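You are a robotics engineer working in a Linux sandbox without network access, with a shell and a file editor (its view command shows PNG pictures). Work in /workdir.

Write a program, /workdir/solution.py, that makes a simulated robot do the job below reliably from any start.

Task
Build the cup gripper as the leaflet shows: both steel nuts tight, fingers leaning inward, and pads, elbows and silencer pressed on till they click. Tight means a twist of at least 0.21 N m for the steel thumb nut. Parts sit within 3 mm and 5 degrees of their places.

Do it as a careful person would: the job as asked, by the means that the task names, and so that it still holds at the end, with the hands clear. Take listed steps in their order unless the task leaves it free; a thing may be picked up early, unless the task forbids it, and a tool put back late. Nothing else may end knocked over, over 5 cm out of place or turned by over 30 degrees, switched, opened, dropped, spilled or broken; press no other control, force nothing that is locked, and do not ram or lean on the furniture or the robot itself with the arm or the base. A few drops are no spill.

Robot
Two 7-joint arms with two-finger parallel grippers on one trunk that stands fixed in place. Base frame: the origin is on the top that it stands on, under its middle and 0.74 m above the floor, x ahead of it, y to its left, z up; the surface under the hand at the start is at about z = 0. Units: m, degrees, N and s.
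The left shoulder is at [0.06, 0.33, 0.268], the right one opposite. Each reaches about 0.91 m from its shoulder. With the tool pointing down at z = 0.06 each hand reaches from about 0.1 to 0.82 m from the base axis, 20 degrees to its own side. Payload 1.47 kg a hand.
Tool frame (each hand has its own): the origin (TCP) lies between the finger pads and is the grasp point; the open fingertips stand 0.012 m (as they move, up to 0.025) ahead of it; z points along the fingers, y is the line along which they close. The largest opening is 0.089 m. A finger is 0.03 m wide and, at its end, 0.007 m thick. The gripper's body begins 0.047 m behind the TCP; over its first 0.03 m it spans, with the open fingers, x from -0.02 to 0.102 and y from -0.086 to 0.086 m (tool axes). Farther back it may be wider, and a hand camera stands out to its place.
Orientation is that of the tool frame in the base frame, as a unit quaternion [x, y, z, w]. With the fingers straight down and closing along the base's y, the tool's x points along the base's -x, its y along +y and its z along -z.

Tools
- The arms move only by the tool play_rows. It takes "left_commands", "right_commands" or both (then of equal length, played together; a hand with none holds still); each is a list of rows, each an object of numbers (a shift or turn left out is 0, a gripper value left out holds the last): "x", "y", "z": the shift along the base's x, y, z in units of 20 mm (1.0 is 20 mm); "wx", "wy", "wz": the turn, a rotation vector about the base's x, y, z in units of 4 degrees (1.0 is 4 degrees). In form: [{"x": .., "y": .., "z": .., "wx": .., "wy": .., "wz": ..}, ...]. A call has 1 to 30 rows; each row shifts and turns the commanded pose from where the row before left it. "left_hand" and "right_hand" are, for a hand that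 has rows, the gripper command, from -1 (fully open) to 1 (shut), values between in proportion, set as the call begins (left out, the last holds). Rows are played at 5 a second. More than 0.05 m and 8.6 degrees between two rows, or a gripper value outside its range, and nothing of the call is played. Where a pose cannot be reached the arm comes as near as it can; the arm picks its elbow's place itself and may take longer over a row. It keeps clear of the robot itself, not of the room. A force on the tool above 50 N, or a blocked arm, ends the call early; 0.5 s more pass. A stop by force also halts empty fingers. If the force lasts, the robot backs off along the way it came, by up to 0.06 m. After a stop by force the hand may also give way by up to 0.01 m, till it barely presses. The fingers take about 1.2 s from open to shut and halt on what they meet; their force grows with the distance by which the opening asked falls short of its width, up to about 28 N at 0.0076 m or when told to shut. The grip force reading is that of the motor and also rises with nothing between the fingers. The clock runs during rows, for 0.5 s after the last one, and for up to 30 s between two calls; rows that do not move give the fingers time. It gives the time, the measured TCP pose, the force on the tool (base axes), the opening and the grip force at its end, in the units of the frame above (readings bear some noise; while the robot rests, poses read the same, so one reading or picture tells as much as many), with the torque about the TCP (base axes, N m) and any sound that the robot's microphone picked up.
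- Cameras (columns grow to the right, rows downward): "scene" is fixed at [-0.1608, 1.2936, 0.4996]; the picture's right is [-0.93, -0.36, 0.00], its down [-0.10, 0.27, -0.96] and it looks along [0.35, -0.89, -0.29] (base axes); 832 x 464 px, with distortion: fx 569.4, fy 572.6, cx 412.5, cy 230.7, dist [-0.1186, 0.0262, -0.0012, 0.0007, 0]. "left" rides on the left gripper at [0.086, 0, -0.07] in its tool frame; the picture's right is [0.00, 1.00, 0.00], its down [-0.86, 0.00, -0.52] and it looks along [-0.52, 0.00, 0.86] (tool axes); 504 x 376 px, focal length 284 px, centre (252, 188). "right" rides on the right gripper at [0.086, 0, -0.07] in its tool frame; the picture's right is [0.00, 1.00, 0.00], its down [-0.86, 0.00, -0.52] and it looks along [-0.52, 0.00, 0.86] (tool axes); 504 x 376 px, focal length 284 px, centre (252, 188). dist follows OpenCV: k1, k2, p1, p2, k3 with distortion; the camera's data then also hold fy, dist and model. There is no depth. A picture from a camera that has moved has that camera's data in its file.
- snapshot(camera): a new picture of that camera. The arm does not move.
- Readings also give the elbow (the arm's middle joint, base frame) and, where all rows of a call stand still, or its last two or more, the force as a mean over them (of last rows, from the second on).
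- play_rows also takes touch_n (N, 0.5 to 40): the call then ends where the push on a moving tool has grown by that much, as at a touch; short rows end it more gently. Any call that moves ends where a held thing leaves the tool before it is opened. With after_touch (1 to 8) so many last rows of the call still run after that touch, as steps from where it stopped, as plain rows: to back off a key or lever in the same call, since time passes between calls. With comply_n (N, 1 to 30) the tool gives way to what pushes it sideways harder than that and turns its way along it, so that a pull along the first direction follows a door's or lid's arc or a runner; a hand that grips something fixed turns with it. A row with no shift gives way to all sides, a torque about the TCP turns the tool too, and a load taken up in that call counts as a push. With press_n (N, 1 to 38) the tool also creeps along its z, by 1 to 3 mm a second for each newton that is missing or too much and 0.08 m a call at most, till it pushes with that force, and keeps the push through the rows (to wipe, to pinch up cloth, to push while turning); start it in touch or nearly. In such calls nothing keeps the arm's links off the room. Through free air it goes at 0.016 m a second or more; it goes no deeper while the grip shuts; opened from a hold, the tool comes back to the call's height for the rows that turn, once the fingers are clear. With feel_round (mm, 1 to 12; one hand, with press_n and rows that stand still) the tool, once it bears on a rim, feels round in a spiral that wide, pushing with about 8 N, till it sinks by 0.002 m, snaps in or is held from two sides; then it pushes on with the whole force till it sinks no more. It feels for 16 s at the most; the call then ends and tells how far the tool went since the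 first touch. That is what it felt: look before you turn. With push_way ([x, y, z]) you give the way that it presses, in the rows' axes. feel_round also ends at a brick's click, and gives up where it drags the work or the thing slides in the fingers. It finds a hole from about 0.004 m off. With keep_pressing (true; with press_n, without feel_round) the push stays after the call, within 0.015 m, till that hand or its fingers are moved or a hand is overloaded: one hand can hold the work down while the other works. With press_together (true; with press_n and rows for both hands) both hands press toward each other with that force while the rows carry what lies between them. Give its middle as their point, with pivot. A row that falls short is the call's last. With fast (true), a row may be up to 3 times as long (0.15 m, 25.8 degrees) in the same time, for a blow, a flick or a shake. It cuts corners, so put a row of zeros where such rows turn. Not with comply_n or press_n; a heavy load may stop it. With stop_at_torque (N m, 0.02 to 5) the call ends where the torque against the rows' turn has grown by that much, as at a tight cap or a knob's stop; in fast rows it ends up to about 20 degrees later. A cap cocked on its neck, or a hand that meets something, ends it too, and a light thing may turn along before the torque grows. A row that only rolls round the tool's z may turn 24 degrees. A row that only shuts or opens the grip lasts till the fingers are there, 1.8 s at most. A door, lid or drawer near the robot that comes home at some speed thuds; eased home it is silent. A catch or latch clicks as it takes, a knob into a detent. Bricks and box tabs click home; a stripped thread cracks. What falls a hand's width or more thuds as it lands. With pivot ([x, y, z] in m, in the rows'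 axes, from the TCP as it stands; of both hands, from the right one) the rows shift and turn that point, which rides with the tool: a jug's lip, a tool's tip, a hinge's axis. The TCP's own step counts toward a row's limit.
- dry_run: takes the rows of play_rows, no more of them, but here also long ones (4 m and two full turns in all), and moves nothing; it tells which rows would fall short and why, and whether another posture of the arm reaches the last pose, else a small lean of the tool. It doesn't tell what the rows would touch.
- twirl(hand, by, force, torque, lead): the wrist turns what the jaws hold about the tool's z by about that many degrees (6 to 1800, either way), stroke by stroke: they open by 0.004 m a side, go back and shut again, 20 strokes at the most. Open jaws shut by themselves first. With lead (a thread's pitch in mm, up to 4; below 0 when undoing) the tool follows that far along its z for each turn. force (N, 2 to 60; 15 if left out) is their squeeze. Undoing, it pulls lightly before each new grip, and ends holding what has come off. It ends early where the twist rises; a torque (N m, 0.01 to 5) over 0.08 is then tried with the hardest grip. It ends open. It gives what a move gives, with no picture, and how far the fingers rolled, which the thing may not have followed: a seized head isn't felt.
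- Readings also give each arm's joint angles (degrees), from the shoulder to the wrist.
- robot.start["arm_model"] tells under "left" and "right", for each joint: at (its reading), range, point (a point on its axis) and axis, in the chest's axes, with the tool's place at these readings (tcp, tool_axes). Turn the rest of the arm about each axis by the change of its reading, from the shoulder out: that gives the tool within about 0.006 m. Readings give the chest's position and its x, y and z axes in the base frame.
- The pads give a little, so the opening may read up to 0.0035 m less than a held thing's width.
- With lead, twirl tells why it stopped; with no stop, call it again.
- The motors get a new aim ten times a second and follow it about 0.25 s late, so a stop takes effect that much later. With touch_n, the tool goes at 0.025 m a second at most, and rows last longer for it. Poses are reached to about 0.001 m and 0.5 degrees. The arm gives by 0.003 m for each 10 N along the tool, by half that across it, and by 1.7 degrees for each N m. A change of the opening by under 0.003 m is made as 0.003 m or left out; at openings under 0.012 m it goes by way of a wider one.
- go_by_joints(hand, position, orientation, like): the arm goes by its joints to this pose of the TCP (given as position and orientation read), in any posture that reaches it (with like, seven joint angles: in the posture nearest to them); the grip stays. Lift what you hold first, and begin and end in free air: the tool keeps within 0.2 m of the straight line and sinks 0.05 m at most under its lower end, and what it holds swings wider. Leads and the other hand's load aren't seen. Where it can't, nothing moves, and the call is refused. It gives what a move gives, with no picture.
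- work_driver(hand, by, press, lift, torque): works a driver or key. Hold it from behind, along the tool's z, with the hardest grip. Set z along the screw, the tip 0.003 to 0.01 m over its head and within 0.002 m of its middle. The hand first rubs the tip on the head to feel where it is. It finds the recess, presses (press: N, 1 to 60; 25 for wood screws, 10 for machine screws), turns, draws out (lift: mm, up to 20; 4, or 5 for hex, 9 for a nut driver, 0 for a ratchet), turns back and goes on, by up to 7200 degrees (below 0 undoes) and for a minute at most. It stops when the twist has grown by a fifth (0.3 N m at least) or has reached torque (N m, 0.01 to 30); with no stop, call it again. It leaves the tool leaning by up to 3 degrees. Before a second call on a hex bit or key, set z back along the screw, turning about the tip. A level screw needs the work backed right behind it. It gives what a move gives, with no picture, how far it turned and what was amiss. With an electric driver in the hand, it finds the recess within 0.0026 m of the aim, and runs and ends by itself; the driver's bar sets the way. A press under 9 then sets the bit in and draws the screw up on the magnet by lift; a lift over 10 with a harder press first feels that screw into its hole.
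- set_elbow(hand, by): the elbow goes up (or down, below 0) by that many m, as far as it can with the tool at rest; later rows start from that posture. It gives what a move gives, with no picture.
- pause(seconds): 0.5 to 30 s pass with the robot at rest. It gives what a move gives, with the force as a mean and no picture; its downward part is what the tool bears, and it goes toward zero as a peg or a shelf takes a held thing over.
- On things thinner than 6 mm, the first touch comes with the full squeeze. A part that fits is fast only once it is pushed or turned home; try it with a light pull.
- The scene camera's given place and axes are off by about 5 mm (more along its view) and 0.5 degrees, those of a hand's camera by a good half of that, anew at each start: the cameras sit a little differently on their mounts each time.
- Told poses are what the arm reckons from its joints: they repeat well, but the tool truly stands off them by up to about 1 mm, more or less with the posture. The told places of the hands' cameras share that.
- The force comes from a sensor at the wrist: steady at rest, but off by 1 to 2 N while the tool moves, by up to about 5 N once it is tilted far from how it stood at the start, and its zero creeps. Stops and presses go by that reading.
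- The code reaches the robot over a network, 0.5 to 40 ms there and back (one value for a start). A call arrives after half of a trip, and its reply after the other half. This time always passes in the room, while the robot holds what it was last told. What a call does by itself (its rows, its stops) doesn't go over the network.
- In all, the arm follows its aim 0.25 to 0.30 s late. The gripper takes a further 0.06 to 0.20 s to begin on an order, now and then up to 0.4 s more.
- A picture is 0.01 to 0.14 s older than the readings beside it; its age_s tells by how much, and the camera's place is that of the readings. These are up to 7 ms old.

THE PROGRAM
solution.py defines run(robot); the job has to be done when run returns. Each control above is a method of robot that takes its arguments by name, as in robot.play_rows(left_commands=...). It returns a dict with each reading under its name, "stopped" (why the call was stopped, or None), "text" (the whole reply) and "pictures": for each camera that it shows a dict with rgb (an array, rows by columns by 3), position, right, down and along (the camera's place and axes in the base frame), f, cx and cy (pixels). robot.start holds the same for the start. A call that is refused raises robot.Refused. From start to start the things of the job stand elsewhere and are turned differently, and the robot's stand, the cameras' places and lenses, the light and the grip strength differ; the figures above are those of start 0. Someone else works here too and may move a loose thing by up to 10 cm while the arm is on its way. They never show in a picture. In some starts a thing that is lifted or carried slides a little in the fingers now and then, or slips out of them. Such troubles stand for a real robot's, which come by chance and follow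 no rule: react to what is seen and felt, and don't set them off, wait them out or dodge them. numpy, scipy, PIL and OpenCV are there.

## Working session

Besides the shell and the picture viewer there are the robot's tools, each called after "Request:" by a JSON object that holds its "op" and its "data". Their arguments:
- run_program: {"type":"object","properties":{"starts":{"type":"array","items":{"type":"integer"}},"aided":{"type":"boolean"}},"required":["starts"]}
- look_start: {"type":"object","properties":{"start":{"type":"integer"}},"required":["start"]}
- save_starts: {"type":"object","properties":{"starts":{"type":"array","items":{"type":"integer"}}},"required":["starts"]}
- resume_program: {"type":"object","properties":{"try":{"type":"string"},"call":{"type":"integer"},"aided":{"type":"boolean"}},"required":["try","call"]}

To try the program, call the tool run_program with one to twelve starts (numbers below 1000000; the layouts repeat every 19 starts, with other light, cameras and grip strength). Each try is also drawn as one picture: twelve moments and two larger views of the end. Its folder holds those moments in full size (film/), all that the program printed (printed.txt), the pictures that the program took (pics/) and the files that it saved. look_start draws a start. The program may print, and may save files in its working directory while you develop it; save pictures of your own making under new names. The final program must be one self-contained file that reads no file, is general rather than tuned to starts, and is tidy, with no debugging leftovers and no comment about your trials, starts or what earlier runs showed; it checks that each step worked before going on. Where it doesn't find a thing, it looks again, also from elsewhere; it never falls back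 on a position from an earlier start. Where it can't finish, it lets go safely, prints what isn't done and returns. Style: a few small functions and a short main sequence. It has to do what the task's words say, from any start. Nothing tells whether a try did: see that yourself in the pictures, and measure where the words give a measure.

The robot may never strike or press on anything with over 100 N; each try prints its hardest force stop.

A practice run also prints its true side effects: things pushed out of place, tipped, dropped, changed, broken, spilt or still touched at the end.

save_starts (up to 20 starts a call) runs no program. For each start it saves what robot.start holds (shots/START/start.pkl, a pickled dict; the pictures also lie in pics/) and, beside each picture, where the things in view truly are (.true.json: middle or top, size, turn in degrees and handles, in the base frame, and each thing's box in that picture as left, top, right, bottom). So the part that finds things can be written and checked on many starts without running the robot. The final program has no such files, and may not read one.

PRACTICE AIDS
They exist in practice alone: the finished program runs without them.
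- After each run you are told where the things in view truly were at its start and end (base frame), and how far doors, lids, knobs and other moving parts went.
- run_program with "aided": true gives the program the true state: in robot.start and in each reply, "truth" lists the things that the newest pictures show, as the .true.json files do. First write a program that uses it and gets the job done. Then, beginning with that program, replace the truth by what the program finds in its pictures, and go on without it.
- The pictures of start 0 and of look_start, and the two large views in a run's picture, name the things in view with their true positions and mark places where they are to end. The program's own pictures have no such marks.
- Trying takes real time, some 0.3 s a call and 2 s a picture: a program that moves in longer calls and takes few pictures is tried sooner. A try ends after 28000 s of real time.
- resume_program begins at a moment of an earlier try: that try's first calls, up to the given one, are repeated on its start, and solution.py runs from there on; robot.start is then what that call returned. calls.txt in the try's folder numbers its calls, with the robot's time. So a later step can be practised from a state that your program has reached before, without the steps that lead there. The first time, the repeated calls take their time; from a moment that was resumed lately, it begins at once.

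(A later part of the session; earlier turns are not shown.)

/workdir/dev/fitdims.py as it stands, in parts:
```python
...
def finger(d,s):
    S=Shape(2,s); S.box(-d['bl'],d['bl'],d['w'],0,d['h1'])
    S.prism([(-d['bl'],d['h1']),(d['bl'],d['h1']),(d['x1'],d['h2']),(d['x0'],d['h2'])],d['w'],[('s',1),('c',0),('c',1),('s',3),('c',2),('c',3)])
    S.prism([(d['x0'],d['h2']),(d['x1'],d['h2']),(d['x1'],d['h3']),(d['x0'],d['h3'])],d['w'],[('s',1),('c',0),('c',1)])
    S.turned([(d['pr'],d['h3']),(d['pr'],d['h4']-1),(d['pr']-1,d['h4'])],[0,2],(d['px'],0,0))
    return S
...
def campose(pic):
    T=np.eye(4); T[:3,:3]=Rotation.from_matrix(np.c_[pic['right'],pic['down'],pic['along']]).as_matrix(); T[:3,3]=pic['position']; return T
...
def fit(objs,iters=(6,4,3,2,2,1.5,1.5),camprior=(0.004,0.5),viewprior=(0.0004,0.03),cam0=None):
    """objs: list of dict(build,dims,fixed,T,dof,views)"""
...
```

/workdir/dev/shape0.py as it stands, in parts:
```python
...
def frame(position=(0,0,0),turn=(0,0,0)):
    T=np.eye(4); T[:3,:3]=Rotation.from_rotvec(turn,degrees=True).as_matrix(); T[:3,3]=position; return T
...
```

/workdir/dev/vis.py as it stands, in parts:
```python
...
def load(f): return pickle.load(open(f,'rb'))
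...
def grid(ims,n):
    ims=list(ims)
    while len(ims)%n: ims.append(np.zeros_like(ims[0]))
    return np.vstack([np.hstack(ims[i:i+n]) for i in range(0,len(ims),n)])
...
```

```bash
cd /workdir/dev; cat > fit5.py <<'E'
from fitdims import *
NOM=np.eye(4); NOM[:3,:3]=np.c_[[0,1,0],[-0.8551,0,-0.5184],[-0.5184,0,0.8551]]; NOM[:3,3]=[0.086,0,-0.07]
for f in [f'004_start3/hous_{k}' for k in range(0,9)]+[f'003_start3/cup_finger_{k}' for k in range(1,7)]+[f'003_start3/air_silencer_{k}' for k in range(1,7)]:
    d=load(f'/workdir/runs/{f}.pkl'); tool=np.eye(4); tool[:3,:3]=d['R']; tool[:3,3]=d['p']; M=np.linalg.inv(tool)@campose(d['pic'])
    e=M[:3,3]-NOM[:3,3]; w=Rotation.from_matrix(M[:3,:3]@NOM[:3,:3].T).as_rotvec(degrees=True)
    print(f,np.round(d['p'],2),'tool',np.round(e*1000,1),np.round(w,2),'base',np.round(d['R']@e*1000,1),np.round(d['R']@w,2))
E
python3 fit5.py
```

```text
004_start3/hous_0 [0.27 0.04 0.18] tool [1.2 0.6 0.7] [0.01 0.19 0.11] base [-1.4  0.6  0. ] [-0.06  0.19 -0.09]
004_start3/hous_1 [0.22 0.04 0.16] tool [ 1.6  1.1 -0.1] [0.03 0.13 0.07] base [-1.6  1.1  0.1] [-0.04  0.12 -0.07]
004_start3/hous_2 [0.23 0.02 0.15] tool [ 0.5  1.4 -0.1] [-0.03  0.31 -0.01] base [-1.4  0.7  0. ] [-0.2   0.24  0.01]
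004_start3/hous_3 [0.24 0.02 0.16] tool [-1.   1.3  0.1] [-0.13  0.3   0.07] base [-1.3  1.  -0.1] [-0.3   0.13 -0.07]
004_start3/hous_4 [0.25 0.02 0.15] tool [-1.5  0.  -0.2] [-0.13  0.04  0.05] base [-1.1  1.   0.2] [-0.12  0.07 -0.05]
004_start3/hous_5 [0.23 0.04 0.16] tool [-0.6 -1.  -0.1] [-0.1  -0.05  0.02] base [-0.6  1.   0. ] [-0.1   0.05 -0.04]
004_start3/hous_6 [0.23 0.05 0.15] tool [ 2.   0.3 -0. ] [0.24 0.08 0.02] base [-1.2  1.7  0. ] [-0.12  0.23 -0.02]
004_start3/hous_7 [0.24 0.05 0.15] tool [ 1.  -1.3 -0.1] [0.06 0.03 0.07] base [-1.3  1.   0.1] [ 0.03  0.06 -0.07]
004_start3/hous_8 [0.19 0.03 0.15] tool [ 1.5  0.9 -0. ] [ 0.1   0.17 -0.06] base [-1.5  0.9 -0.3] [-0.11  0.17  0.03]
003_start3/cup_finger_1 [ 0.26 -0.17  0.11] tool [1.3 0.8 0.1] [0.13 0.19 0.05] base [-1.3  0.8 -0.1] [-0.13  0.19 -0.05]
003_start3/cup_finger_2 [ 0.26 -0.16  0.11] tool [ 1.6 -0.5  0.2] [0.1  0.04 0.07] base [-1.2  1.2 -0.2] [-0.02  0.1  -0.07]
003_start3/cup_finger_3 [ 0.26 -0.19  0.11] tool [-0.3  1.4 -0.2] [-0.06  0.27 -0.01] base [-1.   0.9  0.2] [-0.2   0.19  0.01]
003_start3/cup_finger_4 [ 0.28 -0.19  0.11] tool [-1.5  0.8  0.3] [-0.19  0.05  0.1 ] base [-1.4  0.9 -0.3] [-0.14  0.14 -0.11]
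003_start3/cup_finger_5 [ 0.28 -0.16  0.11] tool [ 0.6 -1.2  0.1] [ 0.06 -0.05  0.07] base [-0.7  1.1 -0.1] [-0.02  0.08 -0.07]
003_start3/cup_finger_6 [ 0.29 -0.17  0.11] tool [-1.1 -1.   0. ] [-0.04  0.01  0.07] base [-1.1  0.9 -0. ] [-0.04 -0.01 -0.07]
003_start3/air_silencer_1 [0.39 0.26 0.06] tool [1.3 0.  0.7] [ 0.15  0.13 -0.03] base [-1.3  0.  -0.7] [-0.15  0.13  0.03]
003_start3/air_silencer_2 [0.39 0.26 0.06] tool [1.3 0.  0.5] [ 0.14  0.04 -0.03] base [-0.6  1.1 -0.5] [-0.03  0.14  0.03]
003_start3/air_silencer_3 [0.39 0.26 0.06] tool [0.6 0.1 0.3] [-0.03  0.31  0.05] base [-0.4 -0.4 -0.3] [-0.26  0.19 -0.05]
003_start3/air_silencer_4 [0.39 0.26 0.06] tool [ 0.7 -0.1  0.2] [-0.19  0.06  0.01] base [ 0.4 -0.5 -0.2] [-0.15  0.13 -0.01]
003_start3/air_silencer_5 [0.39 0.26 0.06] tool [ 1.1 -0.4  0.3] [ 0.07  0.01 -0.04] base [ 0.2  1.1 -0.3] [0.04 0.06 0.04]
003_start3/air_silencer_6 [0.39 0.26 0.06] tool [0.9 0.1 0.8] [ 0.01 -0.1   0.11] base [ 0.9 -0.1 -0.8] [ 0.01  0.1  -0.11]
```

```bash
cd /workdir/dev; cat > fit6.py <<'E'
from fitdims import *
NOM=np.eye(4); NOM[:3,:3]=np.c_[[0,1,0],[-0.8551,0,-0.5184],[-0.5184,0,0.8551]]; NOM[:3,3]=[0.086,0,-0.07]
def V(run,n,ks,mode):
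    out=[]
    for k in ks:
        d=load(f'/workdir/runs/{run}_start3/{n}_{k}.pkl'); v=d['pic']
        if mode:
            tool=np.eye(4); tool[:3,:3]=d['R']; tool[:3,3]=d['p']; T=tool@NOM
            v['position']=T[:3,3]; v['right'],v['down'],v['along']=T[:3,:3].T
        out.append(v)
    return out
FZ=[0.005,0.005,0.002,0.2,0.2,3]
if __name__=='__main__':
  for mode in (0,1):
    O=[dict(build=housing,dims=dict(L=113,W=28,H=35,ledge=66,lw=68,lh=14,pw=15.5,pl=73,sr=4,s0=12,sh=64,sy=100,nr=3,nh=26,nt=2,nx=50,ny=48,mr=4.5,mh=26,mt=3.5),fixed=['L','W','ledge'],T=frame((0.2565,0.035,0)),dof=FZ,views=V('004','hous',range(9),mode)),
       dict(build=cover,dims=dict(L=113,W=28,H=12,cr=6,hy=100,hr=4.5,ww=11.5,w0=25,w1=63),fixed=['L','W'],T=frame((0.383,0.021,-0.001),(0,0,7)),dof=FZ,views=V('004','hous',range(9,18),mode)),
       dict(build=jaw,dims=dict(back=27,toe=26,nose=35.5,h1=11,w=15,bl=15,bw=11,h2=29,pr=2.5,h3=41,px=9),fixed=[],T=frame((0.263,-0.274,0),(0,0,62-180)),dof=FZ,views=V('003','sliding_jaw',[0,1,2,3,4,5,6,7,9],mode)),
       dict(build=finger,dims=dict(bl=15,w=11,h1=12,x0=2,x1=18,h2=50,h3=58,pr=4,h4=76,px=10),fixed=[],T=frame((0.271,-0.175,0),(0,0,-81+180)),dof=FZ,views=V('003','cup_finger',range(10),mode)),
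       dict(build=pad,dims=dict(r=11,h=25),fixed=[],T=frame((0.163,-0.117,0)),dof=FZ,views=V('003','finger_pad',range(10),mode))]
    cam=fit(O,(6,6,4,4,3,2,2,1.5,1.5))
    O=[dict(build=piston,dims=dict(r=14.5,h0=14,r1=12,r2=5.5,h1=27,h=46),fixed=[],T=frame((0.274,0.233,0)),dof=FZ,views=V('003','wedge_piston',range(10),mode))]
    fit(O,(8,8,6,6,4,4,3,2,2,1.5,1.5),cam0=frame((-0.001,0.005,-0.002)))
E
python3 fit6.py
```

```text
rms 0.26 cam [-0.74  0.84  1.49] [0.25 0.06 0.03] sd [0.2  0.19 0.3 ]
housing [ 2.559e-01  3.540e-02 -1.000e-04] [-0.1  0.1  0. ] {'L': 113.0, 'W': 28.0, 'H': 34.2, 'ledge': 66.0, 'lw': 67.9, 'lh': 13.9, 'pw': 15.1, 'pl': 73.4, 'sr': 4.2, 's0': 11.9, 'sh': 63.0, 'sy': 100.1, 'nr': 2.8, 'nh': 26.3, 'nt': 3.1, 'nx': 50.3, 'ny': 48.2, 'mr': 4.2, 'mh': 26.4, 'mt': 4.6}
   view offs mm [0.2 0.4 0.4 0.6 0.3 0.5 0.3 0.4 0.6]
cover [0.382  0.0216 0.0008] [-0.1  0.   7.5] {'L': 113.0, 'W': 28.0, 'H': 9.9, 'cr': 6.0, 'hy': 100.3, 'hr': 3.8, 'ww': 11.4, 'w0': 25.2, 'w1': 62.9}
   view offs mm [0.4 0.3 0.4 0.3 0.4 0.4 0.3 0.4 0.4]
jaw [ 0.2625 -0.2735  0.0004] [-1.000e-01 -1.000e-01 -1.177e+02] {'back': 27.5, 'toe': 25.8, 'nose': 35.5, 'h1': 10.1, 'w': 15.0, 'bl': 14.7, 'bw': 10.6, 'h2': 28.5, 'pr': 2.8, 'h3': 40.0, 'px': 9.0}
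   view offs mm [0.8 0.7 0.6 0.9 0.5 0.2 0.7 0.3 0.8]
finger [ 0.2703 -0.1746 -0.0004] [-0.1 -0.  98.8] {'bl': 15.0, 'w': 10.9, 'h1': 12.1, 'x0': 2.3, 'x1': 18.1, 'h2': 49.7, 'h3': 57.5, 'pr': 3.8, 'h4': 75.7, 'px': 10.2}
   view offs mm [0.2 0.3 0.3 0.9 0.3 0.3 0.4 0.3 0.8 0.1]
pad [ 0.1621 -0.1168  0.0004] [ 0.  -0.2  0. ] {'r': 10.6, 'h': 22.7}
   view offs mm [0.3 0.2 0.9 0.7 0.6 0.5 0.2 0.4 0.6 0.7]
rms 0.27 cam [-0.54  0.2   4.82] [0.35 0.04 0.09] sd [0.57 0.7  1.59]
piston [0.2741 0.2331 0.0028] [-0.  -0.1 -0. ] {'r': 14.0, 'h0': 13.0, 'r1': 12.5, 'r2': 5.3, 'h1': 25.9, 'h': 44.4}
   view offs mm [0.3 0.3 0.5 0.3 0.4 0.4 0.3 0.6 0.2 0.4]
rms 0.26 cam [-0.72  0.66  1.34] [0.35 0.05 0.05] sd [0.2  0.19 0.3 ]
housing [0.2575 0.0348 0.    ] [-0.  0.  0.] {'L': 113.0, 'W': 28.0, 'H': 34.3, 'ledge': 66.0, 'lw': 68.0, 'lh': 14.0, 'pw': 15.1, 'pl': 73.4, 'sr': 4.2, 's0': 11.9, 'sh': 62.9, 'sy': 100.2, 'nr': 2.7, 'nh': 26.3, 'nt': 3.1, 'nx': 50.3, 'ny': 48.2, 'mr': 4.1, 'mh': 26.5, 'mt': 4.6}
   view offs mm [0.1 0.2 0.6 0.4 0.7 0.6 0.2 0.2 0.5]
cover [0.3837 0.0211 0.0009] [-0.  -0.1  7.5] {'L': 113.0, 'W': 28.0, 'H': 9.9, 'cr': 6.0, 'hy': 100.2, 'hr': 3.8, 'ww': 11.4, 'w0': 25.2, 'w1': 62.9}
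   view offs mm [0.3 0.  0.2 0.3 0.4 0.3 0.3 0.4 0.4]
jaw [ 0.264  -0.2742  0.0005] [-1.000e-01  1.000e-01 -1.177e+02] {'back': 27.5, 'toe': 25.8, 'nose': 35.5, 'h1': 10.1, 'w': 15.0, 'bl': 14.7, 'bw': 10.6, 'h2': 28.5, 'pr': 2.8, 'h3': 40.0, 'px': 9.0}
   view offs mm [0.8 0.9 0.8 0.7 0.4 0.3 0.6 0.4 0.9]
finger [ 0.2718 -0.1753 -0.0003] [-0.2 -0.  98.8] {'bl': 15.0, 'w': 10.9, 'h1': 12.1, 'x0': 2.3, 'x1': 18.1, 'h2': 49.6, 'h3': 57.4, 'pr': 3.8, 'h4': 75.7, 'px': 10.2}
   view offs mm [0.3 0.5 0.3 0.8 0.4 0.4 0.4 0.3 0.8 0.2]
pad [ 0.1636 -0.1175  0.0005] [ 0.  -0.2 -0. ] {'r': 10.6, 'h': 22.7}
   view offs mm [0.3 0.3 0.7 0.7 0.5 0.7 0.2 0.1 0.3 0.7]
rms 0.29 cam [-0.64 -1.56  4.21] [0.55 0.03 0.18] sd [0.56 0.74 1.7 ]
piston [0.2743 0.233  0.0011] [ 0. -0.  0.] {'r': 14.0, 'h0': 7.3, 'r1': 14.5, 'r2': 5.4, 'h1': 26.7, 'h': 44.9}
   view offs mm [0.1 0.3 0.2 0.3 0.4 0.4 0.3 0.4 0.3 0.2]
```

```bash
mkdir -p /workdir/src; cd /workdir
cat > src/a_geometry.py <<'E'
"""Builds the cup gripper with two arms, guided by the hand cameras and the wrist force."""
import itertools
import re

import cv2
import numpy as np
from scipy.spatial import ConvexHull
from scipy.spatial.transform import Rotation

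MM = 0.001
X, Y, Z = np.eye(3)


class Trouble(Exception):
    """A step did not work out."""


# ---------------------------------------------------------------- geometry

def unit(v):
    return v / (np.linalg.norm(v, axis=-1, keepdims=True) + 1e-12)


def frame(position=(0, 0, 0), turn=(0, 0, 0)):
    """A 4x4 pose from a position and a rotation vector in degrees."""
    pose = np.eye(4)
    pose[:3, :3] = cv2.Rodrigues(np.radians(np.array(turn, float)))[0]
    pose[:3, 3] = position
    return pose


def spin(degrees, axis=Z):
    return frame(turn=degrees * np.asarray(axis))


def shifted(pose, shift):
    return frame(shift) @ pose


def apply(pose, points):
    return np.asarray(points) @ pose[:3, :3].T + pose[:3, 3]


def turn_between(a, b):
    """The rotation vector (degrees, base axes) that takes pose a to pose b."""
    return Rotation.from_matrix(b[:3, :3] @ a[:3, :3].T).as_rotvec(degrees=True)


def heading(v):
    return np.degrees(np.arctan2(v[1], v[0]))


def wrap(degrees):
    return (degrees + 180) % 360 - 180


inv = np.linalg.inv
DOWN = spin(180, Y)


class Shape:
    """A union of convex solids with the edges that show in pictures; drawn in mm, kept in m."""

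    def __init__(self, step=2.0):
        self.step = step
        self.solids = []                  # half spaces, one array per solid
        self.corners = []
        self.edges = np.zeros((0, 6))     # point, tangent
        self.rings = np.zeros((0, 8))     # centre, axis, radius, slope of round faces

    def solid(self, points):
        hull = ConvexHull(np.asarray(points, float) * MM)
        self.solids.append(np.unique(hull.equations.round(7), axis=0))
        self.corners.append(hull.points[hull.vertices])
        return self

    def shares(self, length):
        count = max(1, round(length / self.step))
        return (np.arange(count)[:, None] + 0.5) / count

    def line(self, *points):
        for a, b in itertools.pairwise(np.array(points, float)):
            along = a + self.shares(np.linalg.norm(b - a)) * (b - a)
            self.edges = np.r_[self.edges, np.c_[along * MM, np.tile(unit(b - a), (len(along), 1))]]
        return self

    def rectangle(self, x0, x1, y0, y1, z):
        return self.line((x0, y0, z), (x1, y0, z), (x1, y1, z), (x0, y1, z), (x0, y0, z))

    def prism(self, outline, half):
        """An outline in x and z, drawn out to both sides along y."""
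        near, far = ([(x, y, z) for x, z in outline] for y in (-half, half))
        for a, b in zip(near, far):
            self.line(a, b)
        return self.line(*near, near[0]).line(*far, far[0]).solid(near + far)

    def box(self, x0, x1, half, z0, z1):
        return self.prism([(x0, z0), (x1, z0), (x1, z1), (x0, z1)], half)

    def circle(self, centre, radius, axis=Z):
        spokes = spokes_round(axis, max(8, round(2 * np.pi * radius / self.step)))
        self.edges = np.r_[self.edges, np.c_[(centre + radius * spokes) * MM, np.cross(axis, spokes)]]
        return self

    def turned(self, profile, rims, foot=(0, 0, 0), axis=Z):
        """A round body from (radius, height) pairs; rims lists those that are sharp edges."""
        for (r0, h0), (r1, h1) in itertools.pairwise(profile):
            if h1 > h0:
                self.solid(np.concatenate([foot + h * axis + r * spokes_round(axis, 14)
                                           for r, h in ((r0, h0), (r1, h1))]))
                for t in self.shares(np.hypot(r1 - r0, h1 - h0))[:, 0]:
                    centre, radius = foot + (h0 + t * (h1 - h0)) * axis, r0 + t * (r1 - r0)
                    self.rings = np.r_[self.rings, [[*centre * MM, *axis, radius * MM, (r1 - r0) / (h1 - h0)]]]
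        for radius, height in (profile[i] for i in rims):
            self.circle(foot + height * axis, radius, axis)
        return self

    def contour(self, eye):
        """Points and tangents of the edges and outlines that can be seen from eye."""
        centre, axis, radius, slope = np.split(self.rings, [3, 6, 7], axis=1)
        height = ((eye - centre) * axis).sum(1, keepdims=True)
        side = eye - centre - height * axis
        cos = (radius + slope * height) / (np.linalg.norm(side, axis=1, keepdims=True) + 1e-9)
        found = [self.edges]
        for sin in np.sqrt(np.maximum(1 - cos ** 2, 0)) * np.array([1, -1])[:, None, None]:
            spoke = cos * unit(side) + sin * np.cross(axis, unit(side))
            found.append(np.c_[centre + radius * spoke, unit(axis + slope * spoke)][abs(cos[:, 0]) < 0.97])
        found = np.concatenate(found)
        found = found[~self.hides(eye, found[:, :3])]
        return found[:, :3], found[:, 3:]

    def hides(self, eye, points, grow=-0.25 * MM):
        """Which points lie behind or inside the shape, seen from eye."""
        hidden = np.zeros(len(points), bool)
        for planes in self.solids:
            rate = (points - eye) @ planes[:, :3].T + 1e-12
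            cut = (grow - planes[:, :3] @ eye - planes[:, 3]) / rate
            hidden |= np.where(rate < 0, cut, 0).max(1, initial=0) < np.where(rate > 0, cut, 1).min(1, initial=1)
        return hidden

    def distance(self, points):
        """A lower bound of each point's distance from the shape, below zero inside it."""
        return np.min([(points @ planes[:, :3].T + planes[:, 3]).max(1) for planes in self.solids], axis=0)


def spokes_round(axis, count):
    angle = 2 * np.pi * np.arange(count)[:, None] / count
    first = unit(np.cross(Y, axis))
    return np.cos(angle) * first + np.sin(angle) * np.cross(axis, first)
E
cat > dev/e6.py <<'E'
import pickle
def split(pose):
    z=pose[:3,2]; ax=np.cross(-Z,z); lean=unit(ax)*np.degrees(np.arccos(np.clip(-z[2],-1,1)))
    return lean, heading(-(frame(turn=-lean)@pose)[:3,0])
class Arm:
    def __init__(s,robot,side):
        s.robot=robot; s.side=side; s.state=robot.start; s.base=np.array([0.06,0.33 if side=='left' else -0.33,0]); s.inward=-np.sign(s.base[1])
    @property
    def pose(s): return frame(s.state[s.side+'_position'],Rotation.from_quat(s.state[s.side+'_orientation']).as_rotvec(degrees=True))
    def polar(s,pose):
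        d=pose[:3,3]-s.base; lean,yaw=split(pose)
        return np.array([np.hypot(*d[:2]),heading(d),d[2],wrap(yaw-heading(d)+180),*lean[:2]])
    def unpolar(s,r,a,z,tw,lx=0,ly=0):
        return frame(s.base+apply(spin(a),[r,0,z]),(lx,ly,0))@spin(tw+a-180)@DOWN
    def rows(s,poses,step=0.04,turn=8):
        out=[]
        for a,b in itertools.pairwise([s.pose,*poses]):
            d,w=b[:3,3]-a[:3,3],turn_between(a,b); n=int(max(np.linalg.norm(d)/step,np.linalg.norm(w)/turn))+1
            out+=[dict(zip(('x','y','z','wx','wy','wz'),map(float,[*d/0.02/n,*w/4/n])))]*n
        return out
    def go(s,goal):
        a,b=s.polar(s.pose),s.polar(goal); n=int(max(abs(b[1]-a[1])/15,abs(b[3]-a[3])/30))+1
        rows=s.rows([s.unpolar(*(a+(b-a)*k/n)) for k in range(1,n+1)])+[{}]
        for i in range(0,len(rows),30): s.state=s.robot.play_rows(**{s.side+'_commands':rows[i:i+30]})
        e=np.linalg.norm(s.pose[:3,3]-goal[:3,3]); print(s.side,np.round(b,2),s.state[s.side+'_joint angles'],'SHORT '+s.state['text'][-250:] if e>0.003 or np.linalg.norm(turn_between(s.pose,goal))>1 else '')
def run(robot):
    arms=[Arm(robot,'left'),Arm(robot,'right')]; out=[]
    def park(A): A.go(A.unpolar(0.36,-50*A.inward,0.34,0))
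    for A in arms:
        A.go(shifted(A.pose,[0,0,0.34-A.pose[2,3]])); park(A)
    for A in arms:
        for r,a,tw in [(0.40,-50,0),(0.40,-18,0),(0.40,14,0),(0.42,44,0),(0.42,72,0),(0.36,70,140),(0.34,38,140),(0.34,5,140),(0.34,-30,140)]:
            A.go(A.unpolar(r,a*A.inward,0.31,tw*A.inward)@spin(15,Y))
            rep=robot.snapshot(camera=A.side); A.state=rep
            out.append(dict(side=A.side,tool=A.pose,opening=rep[A.side+'_opening'],pic=rep['pictures'][A.side],truth=rep.get('truth')))
        park(A)
    pickle.dump(out,open('survey.pkl','wb'))
E
cat src/a_geometry.py dev/e6.py > solution.py
```

```text
(no output)
```

Request:
{"op": "run_program", "data": {"starts": [2], "aided": true}}

```text
start 2: the program crashed; ended at 16 s after 7 calls; force stops 0; side effects: none; picture: runs/007_start2/film.png
truly, at the start (base frame, m): wedge piston middle [0.317, -0.025, 0.024], turned 110.0 degrees; sliding jaw middle [0.319, -0.76, 0.021], turned -14.0 degrees; cup finger middle [0.44, -0.57, 0.038], turned 93.0 degrees; sliding jaw middle [0.103, -0.55, 0.021], turned -139.0 degrees; cup finger middle [0.243, -0.573, 0.038], turned 72.0 degrees; guide cover middle [0.406, -0.255, 0.006], turned -80.0 degrees; finger pad middle [0.138, -0.671, 0.013], turned -157.0 degrees; finger pad middle [0.376, -0.626, 0.013], turned 67.0 degrees; air elbow middle [0.117, -0.195, 0.007], turned -42.0 degrees; steel thumb nut middle [0.13, -0.479, 0.011], turned 18.0 degrees; air elbow middle [0.456, -0.085, 0.007], turned -97.0 degrees; air silencer middle [0.183, -0.132, 0.01], turned 100.0 degrees; cavity half middle [0.437, 0.086, 0.044], turned -90.0 degrees; cavity half middle [0.342, 0.086, 0.044], turned -90.0 degrees; cavity half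 middle [0.437, 0.162, 0.044], turned 90.0 degrees; cavity half middle [0.342, 0.162, 0.044], turned 90.0 degrees
truly, at the end (base frame, m): wedge piston middle [0.317, -0.025, 0.024], turned 110.0 degrees; sliding jaw middle [0.319, -0.76, 0.021], turned -14.0 degrees; cup finger middle [0.44, -0.57, 0.038], turned 93.0 degrees; sliding jaw middle [0.103, -0.55, 0.021], turned -139.0 degrees; cup finger middle [0.243, -0.573, 0.038], turned 72.0 degrees; guide cover middle [0.406, -0.255, 0.006], turned -80.0 degrees; finger pad middle [0.138, -0.671, 0.013], turned -157.0 degrees; finger pad middle [0.376, -0.626, 0.013], turned 67.0 degrees; steel thumb nut middle [0.189, -0.289, 0.011], turned -146.0 degrees; air elbow middle [0.117, -0.195, 0.007], turned -42.0 degrees; steel thumb nut middle [0.13, -0.479, 0.011], turned 18.0 degrees; air elbow middle [0.456, -0.085, 0.007], turned -97.0 degrees; air silencer middle [0.183, -0.132, 0.01], turned 100.0 degrees; core pin middle [0.407, 0.375, 0.072], turned -90.0 degrees; core pin middle [0.407, 0.325, 0.072], turned -90.0 degrees; mould base middle [0.282, 0.35, 0.082], turned -90.0 degrees
left [ 5.6000e-01 -3.8450e+01  3.4000e-01 -1.4155e+02  0.0000e+00  1.1000e-01] [29.4, 18.7, 11.7, 74.9, -3.7, 86.8, -139.3] 
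left [ 0.36 50.    0.34  0.   -0.    0.  ] [-21.4, -25.4, -22.5, 121.0, -9.4, 82.8, 9.3] 
right [  0.4  -88.84   0.34 -91.16   0.11  -0.  ] [-86.2, -15.2, -2.2, 114.2, -0.6, 81.0, 91.8] 
right [  0.36 -50.     0.34   0.     0.     0.  ] [-54.4, -23.2, 3.6, 121.2, 1.3, 81.9, -1.2] 
left [ 0.4  50.    0.31  0.   11.49 -9.64] [-23.0, -29.7, -22.1, 133.4, -14.5, 60.1, 11.9] 
Traceback (most recent call last):
  File "solution.py", line 184, in run
    out.append(dict(side=A.side,tool=A.pose,opening=rep[A.side+'_opening'],pic=rep['pictures'][A.side],truth=rep.get('truth')))
                                     ^^^^^^
  File "solution.py", line 158, in pose
    def pose(s): return frame(s.state[s.side+'_position'],Rotation.from_quat(s.state[s.side+'_orientation']).as_rotvec(degrees=True))
                              ~~~~~~~^^^^^^^^^^^^^^^^^^^^
KeyError: 'left_position'
```

```bash
cd /workdir; python3 - <<'E'
import sys; sys.path.insert(0,'dev')
from vis import *
S=load('runs/007_start2/survey.pkl')
cv2.imwrite('m1.png',grid([cv2.resize(s['pic']['rgb'][::-1,::-1,::-1],None,fx=0.66,fy=0.66,interpolation=cv2.INTER_AREA) for s in S],5))
E
```

```text
Traceback (most recent call last):
  File "<stdin>", line 3, in <module>
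  File "/workdir/dev/vis.py", line 2, in load
    def load(f): return pickle.load(open(f,'rb'))
                                    ~~~~^^^^^^^^
FileNotFoundError: [Errno 2] No such file or directory: 'runs/007_start2/survey.pkl'
```

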